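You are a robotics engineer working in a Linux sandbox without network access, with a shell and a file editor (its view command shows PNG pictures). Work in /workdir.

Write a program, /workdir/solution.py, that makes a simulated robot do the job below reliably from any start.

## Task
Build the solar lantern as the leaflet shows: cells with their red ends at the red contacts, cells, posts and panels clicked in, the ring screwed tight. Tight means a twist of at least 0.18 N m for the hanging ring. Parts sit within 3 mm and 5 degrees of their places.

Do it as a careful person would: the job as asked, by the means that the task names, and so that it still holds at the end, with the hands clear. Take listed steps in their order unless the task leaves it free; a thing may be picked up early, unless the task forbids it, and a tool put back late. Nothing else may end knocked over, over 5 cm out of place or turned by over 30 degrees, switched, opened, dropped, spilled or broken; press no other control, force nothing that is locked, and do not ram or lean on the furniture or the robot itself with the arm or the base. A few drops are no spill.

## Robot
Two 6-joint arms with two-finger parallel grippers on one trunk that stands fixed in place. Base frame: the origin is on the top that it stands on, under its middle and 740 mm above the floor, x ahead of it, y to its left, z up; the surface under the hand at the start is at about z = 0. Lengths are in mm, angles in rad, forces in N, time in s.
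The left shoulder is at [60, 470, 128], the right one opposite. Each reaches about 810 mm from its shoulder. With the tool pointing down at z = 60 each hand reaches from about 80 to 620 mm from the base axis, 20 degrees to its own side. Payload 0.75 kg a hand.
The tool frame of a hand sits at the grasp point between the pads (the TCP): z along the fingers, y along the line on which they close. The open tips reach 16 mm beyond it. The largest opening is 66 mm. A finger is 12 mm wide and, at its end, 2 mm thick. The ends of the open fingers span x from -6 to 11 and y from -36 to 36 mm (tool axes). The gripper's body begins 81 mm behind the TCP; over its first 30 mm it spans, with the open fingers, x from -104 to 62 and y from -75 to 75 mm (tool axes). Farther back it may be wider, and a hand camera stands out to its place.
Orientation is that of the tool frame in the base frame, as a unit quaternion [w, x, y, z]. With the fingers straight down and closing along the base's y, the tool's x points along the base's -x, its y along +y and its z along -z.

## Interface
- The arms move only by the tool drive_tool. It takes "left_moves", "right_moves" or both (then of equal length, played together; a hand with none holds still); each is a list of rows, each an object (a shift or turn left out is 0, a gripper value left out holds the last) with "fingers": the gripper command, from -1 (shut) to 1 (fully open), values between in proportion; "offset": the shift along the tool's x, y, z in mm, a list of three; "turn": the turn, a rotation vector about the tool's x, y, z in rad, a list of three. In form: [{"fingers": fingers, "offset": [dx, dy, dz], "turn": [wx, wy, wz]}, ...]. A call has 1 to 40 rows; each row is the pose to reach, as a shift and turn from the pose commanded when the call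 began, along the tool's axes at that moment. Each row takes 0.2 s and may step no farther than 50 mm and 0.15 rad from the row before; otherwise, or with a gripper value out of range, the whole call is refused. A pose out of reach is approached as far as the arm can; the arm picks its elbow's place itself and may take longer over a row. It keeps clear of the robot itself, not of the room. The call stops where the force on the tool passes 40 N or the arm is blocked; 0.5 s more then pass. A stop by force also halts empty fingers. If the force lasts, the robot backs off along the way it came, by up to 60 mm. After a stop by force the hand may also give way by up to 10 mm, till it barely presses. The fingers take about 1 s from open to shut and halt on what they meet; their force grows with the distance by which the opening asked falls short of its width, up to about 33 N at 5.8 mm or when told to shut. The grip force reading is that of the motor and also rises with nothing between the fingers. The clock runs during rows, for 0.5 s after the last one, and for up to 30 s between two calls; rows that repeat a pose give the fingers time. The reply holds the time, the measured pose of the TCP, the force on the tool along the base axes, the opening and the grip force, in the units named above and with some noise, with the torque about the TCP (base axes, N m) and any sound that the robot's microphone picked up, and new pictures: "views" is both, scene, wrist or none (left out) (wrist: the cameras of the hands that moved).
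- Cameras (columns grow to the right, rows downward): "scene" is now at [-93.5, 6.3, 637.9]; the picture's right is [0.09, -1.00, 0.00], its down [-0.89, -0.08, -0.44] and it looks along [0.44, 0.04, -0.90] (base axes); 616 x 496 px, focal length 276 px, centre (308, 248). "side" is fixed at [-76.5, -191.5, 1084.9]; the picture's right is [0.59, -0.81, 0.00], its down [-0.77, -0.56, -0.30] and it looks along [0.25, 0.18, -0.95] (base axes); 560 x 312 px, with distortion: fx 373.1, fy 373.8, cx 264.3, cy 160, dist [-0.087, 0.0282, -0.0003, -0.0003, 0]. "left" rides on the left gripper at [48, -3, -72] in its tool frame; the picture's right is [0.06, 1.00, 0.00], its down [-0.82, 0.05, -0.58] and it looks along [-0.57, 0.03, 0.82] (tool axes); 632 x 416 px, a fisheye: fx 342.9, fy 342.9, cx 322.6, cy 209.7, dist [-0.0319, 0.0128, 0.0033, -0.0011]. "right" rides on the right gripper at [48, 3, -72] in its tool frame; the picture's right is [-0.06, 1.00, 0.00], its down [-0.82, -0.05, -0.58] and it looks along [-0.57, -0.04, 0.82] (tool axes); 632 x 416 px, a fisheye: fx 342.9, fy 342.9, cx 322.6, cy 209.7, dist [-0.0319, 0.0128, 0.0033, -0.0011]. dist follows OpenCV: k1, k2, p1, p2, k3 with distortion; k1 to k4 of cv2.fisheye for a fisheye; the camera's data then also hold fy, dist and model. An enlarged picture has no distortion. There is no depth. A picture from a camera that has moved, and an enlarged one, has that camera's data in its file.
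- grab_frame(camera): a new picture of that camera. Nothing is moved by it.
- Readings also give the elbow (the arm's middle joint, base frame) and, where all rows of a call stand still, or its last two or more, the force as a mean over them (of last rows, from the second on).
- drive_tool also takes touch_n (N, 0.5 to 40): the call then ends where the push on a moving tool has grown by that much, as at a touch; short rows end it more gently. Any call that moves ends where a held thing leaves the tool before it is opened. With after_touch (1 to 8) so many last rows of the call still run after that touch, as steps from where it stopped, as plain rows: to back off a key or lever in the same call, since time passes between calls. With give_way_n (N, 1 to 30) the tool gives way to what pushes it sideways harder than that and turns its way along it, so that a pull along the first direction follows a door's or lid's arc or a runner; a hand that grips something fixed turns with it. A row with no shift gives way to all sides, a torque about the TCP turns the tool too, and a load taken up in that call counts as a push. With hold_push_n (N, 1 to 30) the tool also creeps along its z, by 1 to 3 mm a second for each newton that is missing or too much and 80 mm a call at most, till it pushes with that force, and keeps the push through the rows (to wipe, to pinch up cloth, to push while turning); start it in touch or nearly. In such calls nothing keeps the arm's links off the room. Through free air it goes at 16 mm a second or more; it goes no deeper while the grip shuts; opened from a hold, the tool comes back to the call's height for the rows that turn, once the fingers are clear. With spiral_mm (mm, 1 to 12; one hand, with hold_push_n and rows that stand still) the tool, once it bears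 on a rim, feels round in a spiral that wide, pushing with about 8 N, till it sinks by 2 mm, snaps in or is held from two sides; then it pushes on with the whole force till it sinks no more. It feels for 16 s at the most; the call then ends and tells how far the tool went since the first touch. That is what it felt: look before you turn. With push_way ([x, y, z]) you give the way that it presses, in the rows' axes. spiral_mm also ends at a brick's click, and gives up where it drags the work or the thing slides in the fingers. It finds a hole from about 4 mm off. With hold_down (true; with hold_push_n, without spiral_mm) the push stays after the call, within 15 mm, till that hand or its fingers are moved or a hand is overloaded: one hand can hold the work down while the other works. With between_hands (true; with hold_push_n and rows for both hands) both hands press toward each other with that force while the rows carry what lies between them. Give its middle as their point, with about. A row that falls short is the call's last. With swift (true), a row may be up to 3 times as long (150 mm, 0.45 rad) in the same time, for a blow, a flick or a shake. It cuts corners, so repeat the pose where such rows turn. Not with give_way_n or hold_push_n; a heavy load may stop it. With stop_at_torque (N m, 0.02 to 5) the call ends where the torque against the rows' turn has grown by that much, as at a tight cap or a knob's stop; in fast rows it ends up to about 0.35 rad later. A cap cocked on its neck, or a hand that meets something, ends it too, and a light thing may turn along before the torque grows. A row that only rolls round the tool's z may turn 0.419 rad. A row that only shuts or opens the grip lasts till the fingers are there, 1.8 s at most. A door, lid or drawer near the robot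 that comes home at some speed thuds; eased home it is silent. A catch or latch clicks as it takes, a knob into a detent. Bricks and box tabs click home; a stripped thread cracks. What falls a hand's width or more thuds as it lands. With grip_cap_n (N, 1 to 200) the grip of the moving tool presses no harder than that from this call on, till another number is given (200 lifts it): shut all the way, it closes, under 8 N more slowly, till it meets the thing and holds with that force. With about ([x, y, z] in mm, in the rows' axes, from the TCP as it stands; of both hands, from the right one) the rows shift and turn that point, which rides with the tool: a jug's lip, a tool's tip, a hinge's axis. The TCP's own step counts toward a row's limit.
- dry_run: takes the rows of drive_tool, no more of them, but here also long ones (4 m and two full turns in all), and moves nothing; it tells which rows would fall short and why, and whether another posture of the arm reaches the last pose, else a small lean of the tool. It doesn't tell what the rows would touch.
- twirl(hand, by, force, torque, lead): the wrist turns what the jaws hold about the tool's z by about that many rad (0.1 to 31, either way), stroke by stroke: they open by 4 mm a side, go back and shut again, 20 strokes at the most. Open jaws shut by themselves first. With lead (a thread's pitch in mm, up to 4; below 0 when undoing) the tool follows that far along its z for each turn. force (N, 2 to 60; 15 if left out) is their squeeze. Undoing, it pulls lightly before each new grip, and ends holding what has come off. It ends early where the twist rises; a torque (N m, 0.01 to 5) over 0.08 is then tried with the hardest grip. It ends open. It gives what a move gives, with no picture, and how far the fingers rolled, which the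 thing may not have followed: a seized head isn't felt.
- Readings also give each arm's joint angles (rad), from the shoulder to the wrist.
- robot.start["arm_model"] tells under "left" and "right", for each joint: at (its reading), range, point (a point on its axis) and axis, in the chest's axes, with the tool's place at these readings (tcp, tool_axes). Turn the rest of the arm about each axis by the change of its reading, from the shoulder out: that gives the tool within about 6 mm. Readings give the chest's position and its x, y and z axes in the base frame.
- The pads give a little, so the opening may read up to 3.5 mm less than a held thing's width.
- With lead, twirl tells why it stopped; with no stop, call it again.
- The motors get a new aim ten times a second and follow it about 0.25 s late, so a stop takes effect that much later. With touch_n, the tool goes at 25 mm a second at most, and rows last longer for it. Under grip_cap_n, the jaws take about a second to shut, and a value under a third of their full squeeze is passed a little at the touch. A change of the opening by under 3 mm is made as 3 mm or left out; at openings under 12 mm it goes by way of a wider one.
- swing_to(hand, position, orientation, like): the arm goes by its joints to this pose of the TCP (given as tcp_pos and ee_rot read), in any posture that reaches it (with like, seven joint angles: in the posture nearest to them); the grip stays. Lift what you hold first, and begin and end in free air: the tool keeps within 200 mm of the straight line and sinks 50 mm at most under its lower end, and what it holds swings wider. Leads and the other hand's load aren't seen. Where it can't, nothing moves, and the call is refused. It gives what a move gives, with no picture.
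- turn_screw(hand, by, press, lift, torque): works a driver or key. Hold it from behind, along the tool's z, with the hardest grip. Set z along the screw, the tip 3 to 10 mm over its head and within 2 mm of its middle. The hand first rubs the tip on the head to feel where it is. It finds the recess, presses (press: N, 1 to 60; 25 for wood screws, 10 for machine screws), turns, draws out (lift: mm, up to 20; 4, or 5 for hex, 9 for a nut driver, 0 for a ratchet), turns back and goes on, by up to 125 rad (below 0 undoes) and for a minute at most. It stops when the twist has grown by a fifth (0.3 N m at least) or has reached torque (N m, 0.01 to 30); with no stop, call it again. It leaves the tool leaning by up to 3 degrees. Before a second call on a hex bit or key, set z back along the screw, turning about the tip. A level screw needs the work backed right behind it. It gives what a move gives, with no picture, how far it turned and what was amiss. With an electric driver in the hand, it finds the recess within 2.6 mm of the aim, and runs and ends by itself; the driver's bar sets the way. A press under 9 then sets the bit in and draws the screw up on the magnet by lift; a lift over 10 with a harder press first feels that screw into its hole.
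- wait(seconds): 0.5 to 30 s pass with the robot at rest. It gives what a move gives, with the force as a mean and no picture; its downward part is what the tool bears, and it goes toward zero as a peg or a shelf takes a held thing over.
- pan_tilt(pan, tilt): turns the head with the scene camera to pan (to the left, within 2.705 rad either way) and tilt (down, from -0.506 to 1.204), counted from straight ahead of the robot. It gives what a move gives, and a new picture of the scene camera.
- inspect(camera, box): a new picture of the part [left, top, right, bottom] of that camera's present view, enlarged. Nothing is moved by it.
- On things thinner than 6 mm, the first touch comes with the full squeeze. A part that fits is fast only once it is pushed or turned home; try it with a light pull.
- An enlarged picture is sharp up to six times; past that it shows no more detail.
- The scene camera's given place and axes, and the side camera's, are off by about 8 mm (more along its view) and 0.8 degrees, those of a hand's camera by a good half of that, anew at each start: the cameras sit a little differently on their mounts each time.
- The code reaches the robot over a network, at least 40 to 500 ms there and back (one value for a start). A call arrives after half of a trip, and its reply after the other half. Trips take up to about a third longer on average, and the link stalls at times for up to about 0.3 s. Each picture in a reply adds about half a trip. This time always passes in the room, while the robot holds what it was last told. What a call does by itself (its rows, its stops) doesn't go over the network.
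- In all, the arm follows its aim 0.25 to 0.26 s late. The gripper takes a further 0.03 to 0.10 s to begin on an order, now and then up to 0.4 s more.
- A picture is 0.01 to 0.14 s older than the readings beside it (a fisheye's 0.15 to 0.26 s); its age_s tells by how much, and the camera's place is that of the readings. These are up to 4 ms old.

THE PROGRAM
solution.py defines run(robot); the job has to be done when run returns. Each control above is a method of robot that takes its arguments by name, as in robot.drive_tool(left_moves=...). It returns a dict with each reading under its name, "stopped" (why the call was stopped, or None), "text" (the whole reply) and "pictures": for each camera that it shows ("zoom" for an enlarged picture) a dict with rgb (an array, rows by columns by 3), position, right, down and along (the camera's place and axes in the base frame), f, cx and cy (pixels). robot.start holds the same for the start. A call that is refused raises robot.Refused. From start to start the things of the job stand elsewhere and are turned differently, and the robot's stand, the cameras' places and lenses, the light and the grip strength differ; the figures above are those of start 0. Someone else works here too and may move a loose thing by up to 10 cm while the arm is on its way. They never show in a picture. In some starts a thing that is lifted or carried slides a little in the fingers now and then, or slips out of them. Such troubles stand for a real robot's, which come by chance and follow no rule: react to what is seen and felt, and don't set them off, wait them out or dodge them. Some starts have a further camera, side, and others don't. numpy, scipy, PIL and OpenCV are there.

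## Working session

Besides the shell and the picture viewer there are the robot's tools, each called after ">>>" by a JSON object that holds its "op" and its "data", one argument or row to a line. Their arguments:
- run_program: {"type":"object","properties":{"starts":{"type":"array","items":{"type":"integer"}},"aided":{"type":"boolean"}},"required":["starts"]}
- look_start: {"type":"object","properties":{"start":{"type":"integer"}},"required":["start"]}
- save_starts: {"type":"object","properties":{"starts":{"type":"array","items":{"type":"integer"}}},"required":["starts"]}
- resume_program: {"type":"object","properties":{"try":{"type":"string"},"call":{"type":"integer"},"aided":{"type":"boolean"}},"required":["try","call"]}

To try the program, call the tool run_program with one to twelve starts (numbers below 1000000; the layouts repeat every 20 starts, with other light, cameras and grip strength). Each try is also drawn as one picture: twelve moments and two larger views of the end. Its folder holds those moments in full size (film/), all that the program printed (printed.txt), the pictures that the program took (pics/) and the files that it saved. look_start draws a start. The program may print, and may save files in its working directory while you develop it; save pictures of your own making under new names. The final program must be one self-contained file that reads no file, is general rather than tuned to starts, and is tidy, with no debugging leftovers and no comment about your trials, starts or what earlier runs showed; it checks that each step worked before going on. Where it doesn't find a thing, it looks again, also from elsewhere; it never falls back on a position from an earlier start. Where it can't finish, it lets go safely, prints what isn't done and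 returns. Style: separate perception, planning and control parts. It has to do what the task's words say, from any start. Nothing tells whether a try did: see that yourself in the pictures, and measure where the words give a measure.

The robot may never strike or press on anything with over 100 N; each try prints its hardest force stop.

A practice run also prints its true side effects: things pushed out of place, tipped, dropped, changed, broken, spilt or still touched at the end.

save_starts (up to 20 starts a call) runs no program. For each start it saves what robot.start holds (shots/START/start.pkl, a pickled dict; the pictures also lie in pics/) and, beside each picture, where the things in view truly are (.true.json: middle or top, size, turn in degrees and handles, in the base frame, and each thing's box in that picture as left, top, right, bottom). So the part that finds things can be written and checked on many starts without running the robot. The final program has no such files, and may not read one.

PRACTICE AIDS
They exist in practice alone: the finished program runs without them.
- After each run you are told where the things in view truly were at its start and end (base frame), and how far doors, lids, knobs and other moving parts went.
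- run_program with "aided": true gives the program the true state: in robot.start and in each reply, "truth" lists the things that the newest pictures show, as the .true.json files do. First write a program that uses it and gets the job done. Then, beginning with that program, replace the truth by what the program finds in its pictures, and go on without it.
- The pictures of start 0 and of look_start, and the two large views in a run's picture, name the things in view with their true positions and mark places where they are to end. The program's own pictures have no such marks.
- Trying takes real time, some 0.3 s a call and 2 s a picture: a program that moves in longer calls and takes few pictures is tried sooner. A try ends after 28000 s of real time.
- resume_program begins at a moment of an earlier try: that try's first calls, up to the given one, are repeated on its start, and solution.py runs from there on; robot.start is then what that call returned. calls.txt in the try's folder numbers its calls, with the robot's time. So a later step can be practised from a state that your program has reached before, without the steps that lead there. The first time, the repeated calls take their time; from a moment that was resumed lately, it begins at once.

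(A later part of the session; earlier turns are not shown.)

```bash
cd /workdir && cat src/d_find.py src/e_kin.py
```

```text
# ---------------------------------------------------------------- perception: cameras and their calibration

TABLE_GREY = np.array([135.0, 140.0, 142.0])


def camera_pose(picture):
    return Pose(picture["position"], from_axes(picture["right"], picture["down"], picture["along"]))


class Camera:
    """One of the robot's cameras, with its colours balanced on the bare table."""

    def __init__(self, link, name, body):
        self.link, self.name, self.body = link, name, body
        self.whole = View(link.robot.start["pictures"][name], body)
        self.gain = np.ones(3)

    def balance(self, around, others):
        view = self.view()
        points = np.array(around) * [1, 1, 0] + np.vstack([circle(r, 0) for r in (80, 95, 110)])
        pixels = view.project(points)
        bare = view.inside(pixels, 3) & (cast(others, self.body.pose.p, view.rays(pixels))[3] < 0)
        if bare.sum() > 10:
            self.gain = self.gain * TABLE_GREY / np.median(view.colours(pixels[bare])[:, 0], axis=0)

    def view(self, points=None, margin=12):
        """A new picture, enlarged to the given points if that shows them better."""
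        box = None
        if points is not None:
            size = np.array([self.whole.width, self.whole.height])
            pixels = np.clip(self.whole.project(points), 0, size)
            middle, half = (pixels.min(0) + pixels.max(0)) / 2, np.maximum(np.ptp(pixels, axis=0) / 2 + margin, 40)
            box = np.r_[np.maximum(middle - half, 0), np.minimum(middle + half, size)].astype(int)
        if box is None or max(box[2:] - box[:2]) > 440:
            picture = self.link.call("grab_frame", camera=self.name)["pictures"][self.name]
        else:
            picture = self.link.call("inspect", camera=self.name, box=box.tolist())["pictures"]["zoom"]
        return View(dict(picture, rgb=picture["rgb"] * self.gain), self.body)


def corners_of(bodies):
    return np.vstack([body.pose(body.shape.vertices) for body in bodies])


@dataclass
class Sighting:
    """A landmark's pose in a camera's frame; hand is None for the scene camera."""
    hand: object
    q: np.ndarray
    landmark: Body
    seen: Pose
    whitening: np.ndarray


class Calibration:
    """Finds the joints' offsets and the cameras' mounts from sightings of things that lie flat."""

    def __init__(self, hands, scene):
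        self.hands, self.scene = hands, scene
        self.given = [hand.camera.local for hand in hands] + [scene.local]
        self.values = np.zeros(30)
        self.sightings, self.tips = [], []

    def add(self, hand, view, landmark, others):
        """Fit a landmark that is closely placed already, and keep what the view says of it."""
        fit = Fit({landmark: spread(30, 30, 4, 4)}, others)
        before = fit.state()
        fit.refine([(view, [landmark])], 0.8)
        covariance = fit.covariance + np.diag(spread(0.25, 0.35, 0.2, 0.08) ** 2)
        self.sightings.append(Sighting(hand, hand and hand.q, landmark, view.camera.pose.inv() @ landmark.pose,
                                       np.linalg.cholesky(np.linalg.inv(covariance)).T))
        fit.restore(before)

    def add_fingers(self, hand):
        """Keep where the hand's camera, as it is mounted now, sees the fingertips."""
        tips = FINGERTIP + [[0, s * WIDEST / 2, 0] for s in SIDES]
        self.tips.append((hand, tips, hand.camera.local.inv()(tips)))

    def apply(self, values):
        for hand, given, own in zip(self.hands, self.given, values[:24].reshape(2, 12)):
            hand.offsets, hand.camera.local = own[:6], given.nudged(own[6:])
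        self.scene.local = self.given[2].nudged(values[24:30])

    def solve(self):
        """Returns each sighting's miss, in standard deviations."""
        landmarks = list({s.landmark: None for s in self.sightings})
        starts = [flat(*part.pose.p[:2], part.kind.rest, part.pose.yaw) for part in landmarks]
        arm = np.r_[np.full(6, 0.04), spread(4, 5, 0.5, 0.5)]
        scale = np.r_[arm, arm, spread(8, 14, 0.9, 0.9), np.tile([60, 60, 0.3], len(starts))]

        def misses(scaled):
            values = scaled * scale
            self.apply(values)
            for landmark, start, (x, y, yaw) in zip(landmarks, starts, values[30:].reshape(-1, 3)):
                landmark.place(start.nudged([x, y, 0, 0, 0, yaw]))
            rows = []
            for s in self.sightings:
                eye = s.hand.pose_at(s.q) @ s.hand.camera.local if s.hand else self.scene.pose
                rows.append(s.whitening @ s.landmark.pose.twist_to(eye @ s.seen))
            rows += [(hand.camera.local(seen) - tips).ravel() / 0.3 for hand, tips, seen in self.tips]
            return np.concatenate(rows + [scaled])

        result = least_squares(misses, np.r_[self.values, np.zeros(3 * len(starts))] / scale,
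                               loss="soft_l1", f_scale=2.0, max_nfev=20, ftol=1e-3)
        rest = misses(result.x)
        self.values = (result.x * scale)[:30]
        for hand in self.hands:
            hand.update(hand.q, hand.width)
        return np.linalg.norm(rest[:6 * len(self.sightings)].reshape(-1, 6), axis=1) / np.sqrt(6)


# ---------------------------------------------------------------- perception: finding things


class Part(Body):
    def __init__(self, kind, pose):
        super().__init__(kind.shape, pose)
        self.kind = kind


def likeness(tones, wanted):
    """From 0 to 1, how like the wanted tones these are."""
    chroma = 0.13 + 0.3 * np.linalg.norm(wanted[..., 1:], axis=-1)
    miss = tones - wanted
    return np.exp(-0.5 * ((miss[..., 0] / 0.3) ** 2 + (miss[..., 1:] ** 2).sum(-1) / chroma ** 2))


def filling(view, body, others):
    """How well the colours inside a body's outline match its paints."""
    pixels = view.project(body.pose(body.shape.vertices))
    low, high = np.maximum(pixels.min(0), 0), np.minimum(pixels.max(0), [view.width - 1, view.height - 1])
    if (high - low).min() < 3:
        return 0.0
    grid = np.stack(np.meshgrid(*np.linspace(low, high, 36).T), -1).reshape(-1, 2)
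    _, wanted, _, met = cast([body] + [b for b in others if b is not body], view.camera.pose.p, view.rays(grid))
    if (met == 0).sum() < 10:
        return 0.0
    seen, wanted = tone(view.colours(grid[met == 0])[:, 0]), wanted[met == 0]
    even = np.abs(seen[:, 0] - wanted[:, 0] - np.median(seen[:, 0] - wanted[:, 0])) < 0.15
    return float(likeness(seen, wanted).mean() * (0.4 + 0.6 * even.mean()))


def in_workspace(points):
    return (points[..., 0] > -60) & (points[..., 0] < 620) & (np.abs(points[..., 1]) < 480)


def yaw_variants(body, angles):
    """Twists that turn a body about the vertical."""
    return [(body, np.r_[0, 0, 0, body.pose.R[2] * np.radians(a)]) for a in angles if a]


def redness(view, part, pose):
    """How red the picture is where the part's red pieces would be."""
    pieces = [solid.vertices.mean(0) for solid in part.shape.solids if solid.paint in ("red", "rust")]
    return tone(view.colours(view.project(pose(pieces)))[:, 0])[:, 1].mean()


def sweep(view, kind, rest, others):
    """Slide a kind's outline, turned every way, over each patch of a view that has its colour and no known body.

    Returns (score, pose) of the likeliest places."""
    middle = rest(kind.shape.centre * [1, 1, 0] + [0, 0, np.median(kind.shape.skin[:, 2])])
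    grid = np.stack(np.meshgrid(np.arange(0, view.width, 4), np.arange(0, view.height, 4)), -1).reshape(-1, 2)
    colour = likeness(tone(view.colours(grid)[:, 0]), tone(0.85 * np.array(PAINTS[kind.key][:3])))
    grid = grid[(colour > 0.3) & in_workspace(view.on_level(grid, middle[2]))]
    grid = grid[cast(others, view.camera.pose.p, view.rays(grid))[3] < 0]
    patches, counts = np.unique(grid // (4 * SLIDE), axis=0, return_counts=True)
    period = np.clip(kind.period if rest.lean < 1 else 180, 1, 180)
    step = np.clip(900 / np.ptp(rest(kind.shape.vertices), axis=0)[:2].max(), 6, 23)
    found = []
    for anchor in (patches[counts > 3] + 0.5) * 4 * SLIDE:
        for yaw in np.linspace(-period / 2, period / 2, int(period / step) + 1, endpoint=False):
            def lying_at(pixel):
                return Pose(view.on_level(pixel, middle[2])[0] - rot_z(yaw) @ middle, rot_z(yaw)) @ rest

            trial = Body(kind.shape, lying_at(anchor))
            for score, shift in Fit({trial: spread()}, []).shifts(view, [trial], 2 * SLIDE, 3)[1]:
                if np.abs(grid - (anchor + shift)).max(1).min() < 14:
                    found.append((score, lying_at(anchor + shift)))
    return found


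def confirm(view, part, others, doubt=0.7):
    """Fit a part that lies within some millimetres of where it is placed; returns how well it matches."""
    def refined(play):
        free = {part: upright(part.pose, spread(10, doubt, 1.5, 15 if part.kind.period else 0))}
        return Fit(free, others).refine([(view, [part])], play)

    refined(6.0)
    if part.kind.period > 180:
        part.local = max([part.local, part.local @ flat(0, 0, 0, 180)], key=lambda pose: redness(view, part, pose))
    return refined(2.0).support()[0] * np.sqrt(filling(view, part, others))


def upright(pose, deviations):
    """Deviations along and about the room's axes, as they apply in a frame that lies at this pose."""
    return np.sqrt(deviations.reshape(2, 3) ** 2 @ pose.R ** 2).ravel()


def overlap(a, b):
    return min(one.shape.clearance(one.pose.inv()(two.pose(two.shape.skin))).min() for one, two in ((a, b), (b, a))) < 2


def find_parts(views, kinds, others, doubt=0.7):
    """Look for one part for each entry of kinds; returns those that were found."""
    candidates = []
    for kind in dict.fromkeys(kinds):
        places = [(score, pose, view) for view in views for score, pose in sweep(view, kind, flat(0, 0, kind.rest), others)]
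        tried = []
        for _, pose, view in sorted(places, key=lambda entry: -entry[0]):
            part = Part(kind, pose)
            if (len(tried) < 3 + 2 * kinds.count(kind) and view.inside(view.project(corners_of([part]))).mean() > 0.7
                    and all(np.linalg.norm(part.centre - other.centre) > 20 for other in tried)):
                tried.append(part)
                candidates.append((confirm(view, part, others, doubt), part))
    found, missing = [], list(kinds)
    for match, part in sorted(candidates, key=lambda entry: -entry[0]):
        if match > 0.42 and part.kind in missing and not any(overlap(part, other) for other in found):
            missing.remove(part.kind)
            found.append(part)
    return found


# ---------------------------------------------------------------- planning: kinematics

JOINTS = [0, 1, 3, 4, 5, 6]
ELBOW_LIMIT = -548.0    # a wall stands to the right of the work top


class Chain:
    """An arm's six joints as its motors reckon them."""

    def __init__(self, model, chest):
        self.zero = np.array(model["at"])[JOINTS]
        self.limits = np.array(model["range"])[JOINTS]
        self.points = np.array(model["point"])[JOINTS] + chest
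        self.axes = unit(np.array(model["axis"])[JOINTS])
        self.tip = Pose(np.add(model["tcp"], chest), from_axes(*model["tool_axes"]))

    def walk(self, q):
        """The joints' axes and points, and the tool's pose."""
        R, shift = np.eye(3), np.zeros(3)
        axes, points = np.empty((6, 3)), np.empty((6, 3))
        for i, angle in enumerate(q - self.zero):
            axes[i], points[i] = R @ self.axes[i], R @ self.points[i] + shift
            R = R @ rot(self.axes[i] * angle)
            shift = points[i] - R @ self.points[i]
        return axes, points, Pose(shift, R) @ self.tip

    def pose(self, q):
        return self.walk(q)[2]

    def jacobian(self, q, point):
        """How a point that rides with the tool shifts and turns with each joint."""
        axes, points, _ = self.walk(q)
        return np.vstack([np.cross(axes, point - points).T, axes.T])

    def weight(self, q):
        """The torques, in N m, that the arm's own weight puts on its joints."""
        axes, points, tool = self.walk(q)
        torques = np.zeros(6)
        for newtons, place, carriers in ((6.5, points[2], 2), (2.0, points[4], 3), (7.0, tool([-8, 0, -125]), 6)):
            torques[:carriers] -= newtons * np.cross(axes, place - points)[:carriers, 2] / 1000
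        return torques

    def seed(self, pose):
        """Joints that reach toward the pose with the elbow up."""
        foot = self.points[0]
        azimuth = [np.arctan2(p[1] - foot[1], p[0] - foot[0]) for p in (pose([0, 0, -200]), self.points[4])]
        waist = self.zero[0] + self.axes[0, 2] * wrap(azimuth[0] - azimuth[1], 2 * np.pi)
        q = np.array([waist, 0, 1.6, 0, 1.5, 0])
        axes, _, tool = self.walk(q)
        between = tool.R.T @ pose.R
        q[5] = np.arctan2(between[1, 0] - between[0, 1], between[0, 0] + between[1, 1]) * (axes[5] @ tool.R[:, 2])
        return q

    def solve(self, pose, near=None):
        """The joints for a pose, next to near if that is given; None if there are none."""
        q = self.seed(pose) if near is None else np.array(near, float)
        for _ in range(25):
            axes, points, tool = self.walk(q)
            miss = np.r_[(pose.p - tool.p) / 300, rotvec(pose.R @ tool.R.T)]
            if np.abs(miss).max() < 1e-6:
                return q if near is not None else np.r_[q[:5], wrap(q[5], 2 * np.pi)]
            J = np.vstack([np.cross(axes, tool.p - points).T / 300, axes.T])
            step = np.linalg.solve(J.T @ J + 1e-6 * np.eye(6), J.T @ miss)
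            q += step * min(1.0, 0.5 / np.abs(step).max())
        return None


class Hand:
    """Where one gripper truly is: its chain, with the joints' offsets that were found by sight."""

    def __init__(self, side, start):
        self.side = side
        self.chain = Chain(start["arm_model"][side], np.array(start["chest position"]))
        self.offsets = np.zeros(6)
        self.q, self.width, self.load = self.chain.zero, WIDEST, None
        self.tool = Body(palm_shape())
        self.camera = Body(lens_shape(), self.chain.tip.inv() @ camera_pose(start["pictures"][side]), self.tool)
        self.fingers = [Body(finger_shape(s), parent=self.tool) for s in SIDES]
        self.pinch = Body(local=PINCH, parent=self.tool)
        self.bodies = [self.tool, self.camera] + self.fingers
        self.update(self.q, WIDEST)

    @property
    def foot(self):
        return self.chain.points[0] * [1, 1, 0]

    @property
    def grip(self):
        """The tool's pose in the frame of the part that it holds."""
        return (self.pinch.local @ self.load.local).inv()

    def update(self, q, width):
        self.q, self.width = q, width
        self.tool.local = self.pose_at(q)
        for s, finger in zip(SIDES, self.fingers):
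            finger.local = Pose([0, s * width / 2, 0])

    def pose_at(self, q):
        return self.chain.pose(q + self.offsets)

    def joints_for(self, pose, near=None):
        """The motor angles that put the tool at this pose, or None."""
        true = self.chain.solve(pose, None if near is None else near + self.offsets)
        return None if true is None else true - self.offsets

    def leeway(self, q):
        """How far, in rad, a posture is from the joints' limits, a straight wrist and the wall."""
        if q is None:
            return -1.0
        elbow = self.chain.walk(q + self.offsets)[1][2]
        limits = self.chain.limits
        return min(np.min(q - limits[:, 0]), np.min(limits[:, 1] - q), q[4] - 0.3, (elbow[1] - ELBOW_LIMIT) / 300)

    def pieces(self, pose, width=None, loaded=True):
        """The shapes and poses of the gripper, and of its load, with the tool at this pose."""
        width = self.width if width is None else width
        pieces = [(self.tool.shape, pose), (self.camera.shape, pose @ self.camera.local)]
        pieces += [(finger.shape, pose @ Pose([0, s * width / 2, 0])) for s, finger in zip(SIDES, self.fingers)]
        if loaded and self.load:
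            pieces.append((self.load.shape, pose @ self.grip.inv()))
        return pieces

    def azimuth(self, point):
        """The direction, in degrees, from the shoulder to a point."""
        return np.degrees(np.arctan2(point[1] - self.foot[1], point[0] - self.foot[0]))


# ---------------------------------------------------------------- planning: room, routes and grips


class Room:
    """Everything that a hand has to keep clear of."""

    def __init__(self, bodies):
        self.things = [(body.shape, body.pose.inv(), body.centre, body.pose(body.shape.skin)) for body in bodies]

    def clearance(self, pieces, enough=15.0):
        least = enough
        for shape, pose in pieces:
            corners, centre, into_piece = pose(shape.vertices), pose(shape.centre), pose.inv()
            low, high = corners.min(0) - enough, corners.max(0) + enough
            least = min(least, corners[:, 2].min())
            for other, into_other, middle, skin in self.things:
                if np.linalg.norm(middle - centre) < shape.radius + other.radius + enough:
                    near = skin[((skin > low) & (skin < high)).all(1)]
                    if len(near):
                        least = min(least, shape.clearance(into_piece(near)).min())
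                    least = min(least, other.clearance(into_other(corners)).min())
        return least


def stride(a, b):
    """The length of a step between two poses, with a turn counted at 200 mm a radian."""
    distance, angle = gap(a, b)
    return max(distance, 200 * np.radians(angle))


def straight(hand, q, goal):
    """Postures along a straight line from posture q to a pose; None if it leaves the arm's reach."""
    start, path = hand.pose_at(q), [q]
    for share in np.linspace(0, 1, int(stride(start, goal) / 8) + 2)[1:]:
        path.append(hand.joints_for(start.toward(goal, share), path[-1]))
        if path[-1] is None:
            return None
    return path


def plan_route(hand, room, goal, margin=12.0):
    """Postures from the present one to the goal: up as far as need be, across, and down."""
    ends = [(hand.q, hand.tool.pose), (hand.joints_for(goal), goal)]
    if hand.leeway(ends[1][0]) < 0:
        return None
    least = min([margin] + [room.clearance(hand.pieces(pose)) - 1.5 for _, pose in ends])

    def clear(path, wanted):
        return (all(hand.leeway(q) > min(0, hand.leeway(hand.q)) - 0.02 for q in path)
                and all(room.clearance(hand.pieces(hand.pose_at(q))) >= wanted for q in path))

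    def climb(q, pose, height):
        if height <= pose.p[2]:
            return [q]
        for outward in (0, -25, 50, -60, 110):
            above = pose.shifted(rot_z(hand.azimuth(pose.p)) @ [outward, 0, height - pose.p[2]])
            path = straight(hand, q, above)
            if path and clear(path[::2], least):
                return path
        return None

    lowest = min(pose.p[2] for _, pose in ends)
    for height in np.arange(lowest, max(lowest + 100, 360), 25):
        up, down = (climb(q, pose, height) for q, pose in ends)
        if up and down:
            count = int(np.abs(down[-1] - up[-1]) @ [30, 25, 20, 12, 12, 7]) + 3
            across = list(np.linspace(up[-1], down[-1], count))
            if clear(across, least) and clear(across[2:-2], margin):
                return up + across[1:-1] + down[::-1]
    return None


def ease(hand, room, stations):
    """How well the hand fits at each (pose, opening) of a list: more is better, below 0 it doesn't."""
    q, leeway = None, 0.25
    for pose, _ in stations:
        q = hand.joints_for(pose, q)
        leeway = min(leeway, hand.leeway(q))
        if leeway < 0.01:
            return -1.0
    clearance = min(room.clearance(hand.pieces(pose, width, loaded=False), 8.0) for pose, width in stations)
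    return -1.0 if clearance < 0.2 else np.sqrt(clearance) + 4 * leeway - 0.15 * abs(q[3]) - 0.05 * abs(q[5])


def backed(pose, distance):
    return pose @ Pose([0, 0, -distance])


@dataclass
class Grasp:
    hand: Hand
    grip: Pose      # the tool in the part's frame
    take: Pose      # the turn that relabels the part's frame before it is taken
    put: Pose       # the turn of the part in its seat
    merit: float


def plan_grasps(hand, room, part, seat):
    """The ways in which this hand can take a part and put it on its seat, best first."""
    kind, grasps = part.kind, []

    def taking(tool):
        wide = min(kind.width + 12, WIDEST)
        return [(tool, wide), (tool.raised(25), kind.width), (backed(tool, 20), wide), (backed(tool, 45), WIDEST)]

    def putting(tool):
        loose = kind.width + 2.5
        return [(tool, loose), (backed(tool, 15), loose), (tool.raised(kind.entry + 10), kind.width)]

    for grip in kind.grips:
        best = []
        for place, stations in ((part.pose, taking), (seat, putting)):
            options = [(ease(hand, room, stations(place @ Pose(R=R) @ grip)), Pose(R=R)) for R in kind.alike]
            best.append(max(options, key=lambda option: option[0]))
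            if best[-1][0] < 0:
                break
        else:
            grasps.append(Grasp(hand, grip, best[0][1], best[1][1], best[0][0] + best[1][0] - 0.02 * (180 - grip.lean)))
    return sorted(grasps, key=lambda grasp: -grasp.merit)


def gaze(hand, point, yaw, tilt, distance):
    """The tool's pose that shows a point in the camera's free half, just beyond the fingertips."""
    R = hand_down(yaw, tilt)
    return Pose(point - R @ (hand.camera.local.p * [1, 0, 1] + distance * unit([-0.38, 0, 1])), R)
```

```bash
cd /workdir && cat src/f_arm.py src/g_bench.py src/h_job.py
```

```text
# ---------------------------------------------------------------- control

STIFFNESS = np.array([43.0, 265.0, 227.0, 78.0, 37.0, 10.4])    # N m per rad
DRAG = np.array([4.5, 0.3, 0.3, 2.0, 1.3, 3.7]) / 1000          # rad of lag from friction without load
NOTCH = 0.0008                                                  # half a step of a motor, in rad


class Setback(Exception):
    """Something did not go as planned."""


class Link:
    """Calls the robot, and keeps the hands' models abreast of its readings."""

    def __init__(self, robot):
        self.robot = robot
        self.hands = [Hand(side, robot.start) for side in ("left", "right")]
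        self.clicks = 0
        self.reply = robot.start

    def call(self, name, **arguments):
        try:
            reply = getattr(self.robot, name)(**arguments)
        except self.robot.Refused as refusal:
            raise Setback(f"{name} was refused: {refusal}") from refusal
        self.clicks += reply["text"].lower().count("click")
        if "left_tcp_pos" in reply:
            self.reply = reply
            for hand in self.hands:
                w, *xyz = reply[f"{hand.side}_ee_rot"]
                pose = Pose(reply[f"{hand.side}_tcp_pos"], Rotation.from_quat([*xyz, w]).as_matrix())
                angles = np.array(reply[f"{hand.side}_joint angles"])[JOINTS]
                q = hand.chain.solve(pose, angles)
                hand.update(angles if q is None else q, reply[f"{hand.side}_grip_width"])
        return reply


class Arm:
    """Drives one soft arm, aiming each joint ahead of its goal by what weight and friction cost it."""

    def __init__(self, link, hand):
        self.link, self.hand, self.chain = link, hand, hand.chain
        self.way = np.ones(6)
        self.bias = np.zeros((2, 6))
        self.aim = hand.q - self.chain.weight(hand.q) / STIFFNESS
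        self.in_step = False

    def lag(self, q, way):
        sag = self.chain.weight(q) / STIFFNESS
        return sag - way * (DRAG + 0.56 * np.abs(sag)) + np.where(way > 0, *self.bias)

    def synchronise(self):
        """After a stop the commanded pose is uncertain; in free air, command it outright."""
        if not self.in_step:
            self.aim = self.hand.q - self.chain.weight(self.hand.q) / STIFFNESS
            pose = self.chain.pose(self.aim)
            *xyz, w = Rotation.from_matrix(pose.R).as_quat().tolist()
            like = np.insert(self.aim, 2, 0.0).tolist()
            self.link.call("swing_to", hand=self.hand.side, position=pose.p.tolist(), orientation=[w, *xyz], like=like)
            self.in_step = True

    def send(self, aims, **options):
        """Play a list of joint aims, one a row. Returns why it was stopped, or None."""
        while aims:
            origin, rows = self.chain.pose(self.aim), []
            for aim in aims[:40]:
                twist = origin.twist_to(self.chain.pose(aim))
                if np.linalg.norm(twist[3:]) > 2.9:
                    break
                rows.append({"offset": twist[:3].tolist(), "turn": twist[3:].tolist()})
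            reply = self.link.call("drive_tool", **{f"{self.hand.side}_moves": rows}, **options)
            if reply["stopped"]:
                self.aim, self.in_step = self.hand.q - self.chain.weight(self.hand.q) / STIFFNESS, False
                return reply["stopped"]
            self.aim, aims = aims[len(rows) - 1], aims[len(rows):]
        return None

    def spaced(self, aims, pace):
        """Fill in aims so that no step is longer than pace."""
        filled = [self.aim]
        for aim in aims:
            count = int(stride(self.chain.pose(filled[-1]), self.chain.pose(aim)) / pace) + 1
            filled += list(np.linspace(filled[-1], aim, count + 1)[1:])
        return filled[1:]

    def follow(self, path, pace=24.0, free=True, **options):
        """Go along a list of postures, easing in and out. In free air the misses teach the lag."""
        poses = [self.chain.pose(q) for q in path]
        lengths = np.cumsum([0] + [stride(a, b) + 1e-6 for a, b in zip(poses, poses[1:])])
        marks, step = [0.0], 0.0
        while marks[-1] < lengths[-1]:
            step = min(pace, 2 * step + 4, 0.45 * (lengths[-1] - marks[-1]) + 0.8)
            marks.append(marks[-1] + step)
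        postures = np.array([np.interp(marks[1:], lengths, angles) for angles in np.transpose(path)]).T
        sent, driven, aims = self.hand.q, np.zeros(6, bool), [self.aim]
        for q in postures:
            moving = (np.abs(q - sent) > NOTCH) | (driven & ((q - sent) * self.way > 0))
            self.way = np.where(moving, np.sign(q - sent), self.way)
            sent, driven = np.where(moving, q, sent), driven | moving
            aims.append(np.where(moving, q - self.lag(q, self.way), aims[-1]))
        stopped = self.send(self.spaced(aims[1:], 29.0) + aims[-1:], **options)
        if free and not stopped:
            miss = np.clip(self.hand.q - sent, -0.008, 0.008) * driven
            self.bias = np.clip(self.bias + 0.7 * miss * [self.way > 0, self.way < 0], -0.02, 0.02)
        return stopped

    def slide(self, goal, pace=10.0, free=True, **options):
        """Move the tool straight to a pose."""
        path = straight(self.hand, self.hand.q, goal)
        if path is None or self.hand.leeway(path[-1]) < -0.05:
            raise Setback("a pose is out of reach")
        return self.follow(path, pace, free, **options)

    def travel(self, room, goal):
        self.synchronise()
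        route = plan_route(self.hand, room, goal)
        if route is None:
            raise Setback("there is no free route")
        stopped = self.follow(route, 20.0 if self.hand.load else 26.0)
        if stopped:
            raise Setback(f"the arm was stopped: {stopped}")

    def settle(self, goal, point, tolerance=0.8):
        """Bring the tool to a pose so that a point, given in its frame, is level with its goal and just over it."""
        for _ in range(3):
            if np.linalg.norm(self.hand.tool.pose(point) - goal(point)) < tolerance and gap(self.hand.tool.pose, goal)[1] < 0.6:
                break
            self.slide(goal)
        self.trim(goal, point)

    def trim(self, goal, point):
        """Take out the last sideways miss of a point, and the miss in yaw, with the wrist's finer steps."""
        for _ in range(3):
            pose = self.hand.tool.pose
            miss = np.r_[(goal(point) - pose(point))[:2], rotvec(goal.R @ pose.R.T)[2]]
            if np.linalg.norm(miss[:2]) < 0.25 and abs(miss[2]) < 0.004:
                break
            J = self.chain.jacobian(self.hand.q + self.hand.offsets, pose(point))[[0, 1, 5], 3:]
            step = np.clip(np.linalg.solve(J, miss), -0.02, 0.02)
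            self.follow([self.hand.q, self.hand.q + np.r_[0, 0, 0, step]])

    def press(self, force, point):
        """Push straight down at a point, given in the tool's frame, and keep pushing."""
        q = self.hand.q
        twist = self.chain.jacobian(q + self.hand.offsets, self.hand.tool.pose(point))[2] * -force / 1000 / STIFFNESS
        pushing = np.abs(twist) > NOTCH
        self.way = np.where(pushing, np.sign(twist), self.way)
        aim = np.where(pushing, q - self.lag(q, self.way) + twist, self.aim)
        return self.send(self.spaced([aim], 3.0) + [aim] * 2)

    def relax(self):
        """Take the force off the tool without moving it."""
        aim = self.hand.q - self.chain.weight(self.hand.q) / STIFFNESS
        self.send(self.spaced([aim], 6.0))

    def jaws(self, width, **options):
        command = float(np.clip(2 * width / WIDEST - 1, -1, 1))
        self.link.call("drive_tool", **{f"{self.hand.side}_moves": [{"fingers": command}]}, **options)
        return self.hand.width


# ---------------------------------------------------------------- the bench: what stands where

# Camera's side (from the direction of reach), tilt and distance of the looks that calibrate an arm.
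CALIBRATION_LOOKS = [(180, 0, 300), (140, 25, 280), (90, 15, 250), (50, -20, 260), (-20, -45, 240), (-70, -15, 250),
                     (-110, 20, 250), (-170, 30, 250)]
IN_GRIP = np.r_[1.5, 0.4, 1.5, np.radians([1.0, 2.5, 1.5])]


class Bench:
    """The robot's knowledge of the work top, and the looks that keep it true."""

    def __init__(self, robot):
        self.link = Link(robot)
        self.arms = {hand: Arm(self.link, hand) for hand in self.link.hands}
        self.eyes = {hand: Camera(self.link, hand.side, hand.camera) for hand in self.arms}
        self.fixtures = [Body(foot_shape(), Pose(hand.foot)) for hand in self.arms] + [Body(mast_shape(), flat(22, 0))]
        self.scene = self.calibration = self.base = None
        self.parts = []

    def everything(self):
        return self.fixtures + self.parts + [body for hand in self.arms for body in hand.bodies]

    def lantern(self, kinds=None):
        return [part for part in self.parts if self.base in part.chain() and (kinds is None or part.kind in kinds)]

    def loose(self, kind):
        return [part for part in self.parts if part.kind is kind and part.parent is None]

    def room(self, hand, without=()):
        return Room([body for body in self.everything() if hand.tool not in body.chain() and body not in without])

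    def park(self, hand):
        place = hand.foot * [0, 0.9, 0] + [340, 0, 240]
        if np.linalg.norm(hand.tool.pose.p - place) > 40:
            self.arms[hand].travel(self.room(hand), Pose(place, hand_down(hand.azimuth(place) + 180)))

    def look(self, hand, points=None, margin=12):
        """A picture by a hand's camera, once the arm has come to rest."""
        self.link.call("wait", seconds=0.5)
        return self.eyes[hand].view(points, margin)

    def tiles(self):
        """Enlarged pictures by the scene camera that cover the work top."""
        return [self.scene.view(np.vstack([oblong((-30, 340), (y - 170, y + 170), z) for z in (0, 100)]), 0)
                for y in (-250, 0, 250)]

    def prepare(self):
        for hand in self.arms:
            self.park(hand)
        picture = self.link.call("pan_tilt", pan=0, tilt=1.15)["pictures"]["scene"]
        self.scene = Camera(self.link, "scene", Body(local=camera_pose(picture)))
        self.scene.balance([200, 0, 0], self.everything())
        self.calibration = Calibration(list(self.arms), self.scene.body)
        tiles = self.tiles()
        self.parts = find_parts(tiles, [BASE, DECK, ROOF], self.everything(), doubt=12)
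        self.base = next(part for part in self.parts if part.kind is BASE)
        for part in self.parts:
            self.calibration.add(None, self.scene.view(corners_of([part])), part, self.everything())
        self.calibration.solve()
        self.fixtures += find_parts([self.scene.view()], [LEAFLET], self.everything(), doubt=4)
        for hand in self.arms:
            Fit({hand.camera: spread(4, 4, 0.3, 0.3)}, hand.bodies).acquire(self.look(hand), hand.fingers, 40, play=3)
            self.calibration.add_fingers(hand)
            self.calibrate(hand, self.base, CALIBRATION_LOOKS)
            for part in self.parts:
                if part is not self.base and abs(part.pose.p[1] - hand.foot[1]) < 350:
                    self.calibrate(hand, part, [(-150, -10, 220)])
            self.park(hand)
        missing = [kind for kind, _ in STEPS if not self.loose(kind)]
        self.parts += find_parts(self.tiles(), missing, self.everything())

    def calibrate(self, hand, landmark, looks):
        for yaw, tilt, distance in looks:
            point = landmark.pose([0, 0, 45])
            try:
                self.arms[hand].travel(self.room(hand), gaze(hand, point, hand.azimuth(point) + yaw, tilt, distance))
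            except Setback:
                continue
            known = sum(s.hand is hand for s in self.calibration.sightings)
            if known == 0:
                self.eyes[hand].balance(point, self.everything())
            placed = landmark.local
            if known < 3:
                fit = Fit({hand.tool: spread(25, 25, 4, 4)}, self.everything()).acquire(self.look(hand), [landmark], 110)
                landmark.place(hand.pose_at(hand.q) @ hand.tool.pose.inv() @ landmark.pose)
                hand.update(hand.q, hand.width)
            view = self.look(hand, corners_of([landmark]), 20)
            fit = Fit({landmark: spread(4, 4, 0.7, 1)}, self.everything()).refine([(view, [landmark])], 4.0)
            if fit.support()[0] > 0.45:
                self.calibration.add(hand, view, landmark, self.everything())
            landmark.local = placed
            self.calibration.solve()

    def locate(self, hand, part):
        """Fit a part that the hand is about to take, or has just set down."""
        view = self.look(hand, corners_of([part]), 35)
        fit = Fit({part: upright(part.pose, spread(4, 0.7, 0.7, 4 if part.kind.period else 0))}, self.everything())
        return fit.refine([(view, [part])], 4.0).support()[0]

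    def check_grip(self, hand):
        """Fit the part in a hand."""
        view = self.look(hand, corners_of([hand.load]), 25)
        return Fit({hand.pinch: IN_GRIP}, self.everything()).refine([(view, [hand.load])], 2.5).support()[0]

    def sight(self, hand, play):
        """Fit the lantern, and the part that a hand holds over it, by that hand's camera and the scene camera."""
        bodies = self.lantern(hand.load.kind.marks) + [hand.load]
        points = corners_of(bodies)
        near = points[np.linalg.norm(points - hand.load.pose.p, axis=1) < 70]
        views = [self.look(hand, near, 25), self.scene.view(points)]
        self.base.local, mount = flat(*self.base.pose.p[:2], 0, self.base.pose.yaw), self.scene.body.local
        free = {self.base: spread(play, 0.5, 0.15, play / 2), hand.pinch: IN_GRIP / 2, self.scene.body: spread(0.7, 1, 0.02, 0.03)}
        fit = Fit(free, self.everything()).refine([(view, bodies) for view in views], play)
        self.scene.body.local = mount
        return fit


# ---------------------------------------------------------------- the job


class Builder:
    def __init__(self, bench):
        self.bench = bench
        self.done = 0

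    def install(self, kind, seat):
        bench = self.bench
        part = min(bench.loose(kind), key=lambda part: abs(part.pose.p[1]))
        hand, other = sorted(bench.arms, key=lambda hand: np.linalg.norm(hand.foot - part.pose.p))
        bench.park(other)
        grasps = plan_grasps(hand, bench.room(hand, [part]), part, bench.base.pose @ seat)
        if not grasps:
            raise Setback("there is no way to take it")
        self.take(part, grasps[0])
        self.insert(hand, seat @ grasps[0].put)
        self.release(hand, seat @ grasps[0].put)

    def take(self, part, grasp):
        bench, hand, kind = self.bench, grasp.hand, part.kind
        arm = bench.arms[hand]
        part.local = part.local @ grasp.take
        arm.travel(bench.room(hand), backed(part.pose @ grasp.grip, 45))
        arm.jaws(WIDEST)
        bench.locate(hand, part)
        arm.jaws(kind.width + 12)
        goal = part.pose @ grasp.grip
        arm.slide(backed(goal, 20))
        arm.settle(goal, FINGERTIP)
        width = arm.jaws(0)
        if not kind.width - 4.5 < width < kind.width + 2:
            raise Setback("the grip missed")
        hand.load, hand.pinch.local = part, PINCH
        part.parent, part.local = hand.pinch, PINCH.inv() @ grasp.grip.inv()
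        arm.slide(hand.tool.pose.raised(25))
        bench.check_grip(hand)

    def insert(self, hand, seat):
        bench, arm, part = self.bench, self.bench.arms[hand], hand.load
        kind = part.kind

        def goal(height):
            return (bench.base.pose @ seat).raised(height) @ hand.grip

        def height():
            return part.pose.p[2] - (bench.base.pose @ seat).p[2]

        arm.travel(bench.room(hand), goal(kind.entry + 10))
        bench.sight(hand, 3.0)
        for attempt in range(4):
            arm.settle(goal(kind.entry + 3), hand.grip.inv().p)
            bench.sight(hand, 1.0)
            arm.trim(goal(kind.entry + 3), hand.grip.inv().p)
            depth = max(kind.entry - 7, -3)
            arm.slide(goal(depth), free=False)
            if height() < kind.entry - 3 or kind.entry < 3:
                break
            bench.sight(hand, 1.0)
            arm.slide(goal(kind.entry + 6), free=False)
        else:
            raise Setback("it doesn't enter")
        if depth > -3:
            arm.slide(goal(-3), free=False)
        bench.sight(hand, 1.5)
        if kind.click:
            clicks = bench.link.clicks
            for force in (6, 10, 14, 18, 22, 26):
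                if bench.link.clicks == clicks:
                    arm.press(force, hand.grip.inv().p)
        arm.relax()

    def release(self, hand, seat):
        bench, arm, part = self.bench, self.bench.arms[hand], hand.load
        arm.jaws(part.kind.width + 2.5)
        hand.load, part.parent, part.local = None, bench.base, seat
        arm.slide(backed(hand.tool.pose, 40))
        arm.jaws(part.kind.width + 25)
        view = bench.look(hand, corners_of(bench.lantern()))
        free = {bench.base: spread(2, 0.3, 0.1, 1.5), part: spread(1, 2, 2, 2 if part.kind.period else 0)}
        Fit(free, bench.everything()).refine([(v, bench.lantern()) for v in (view, bench.scene.view(corners_of(bench.lantern())))], 3.0)
```

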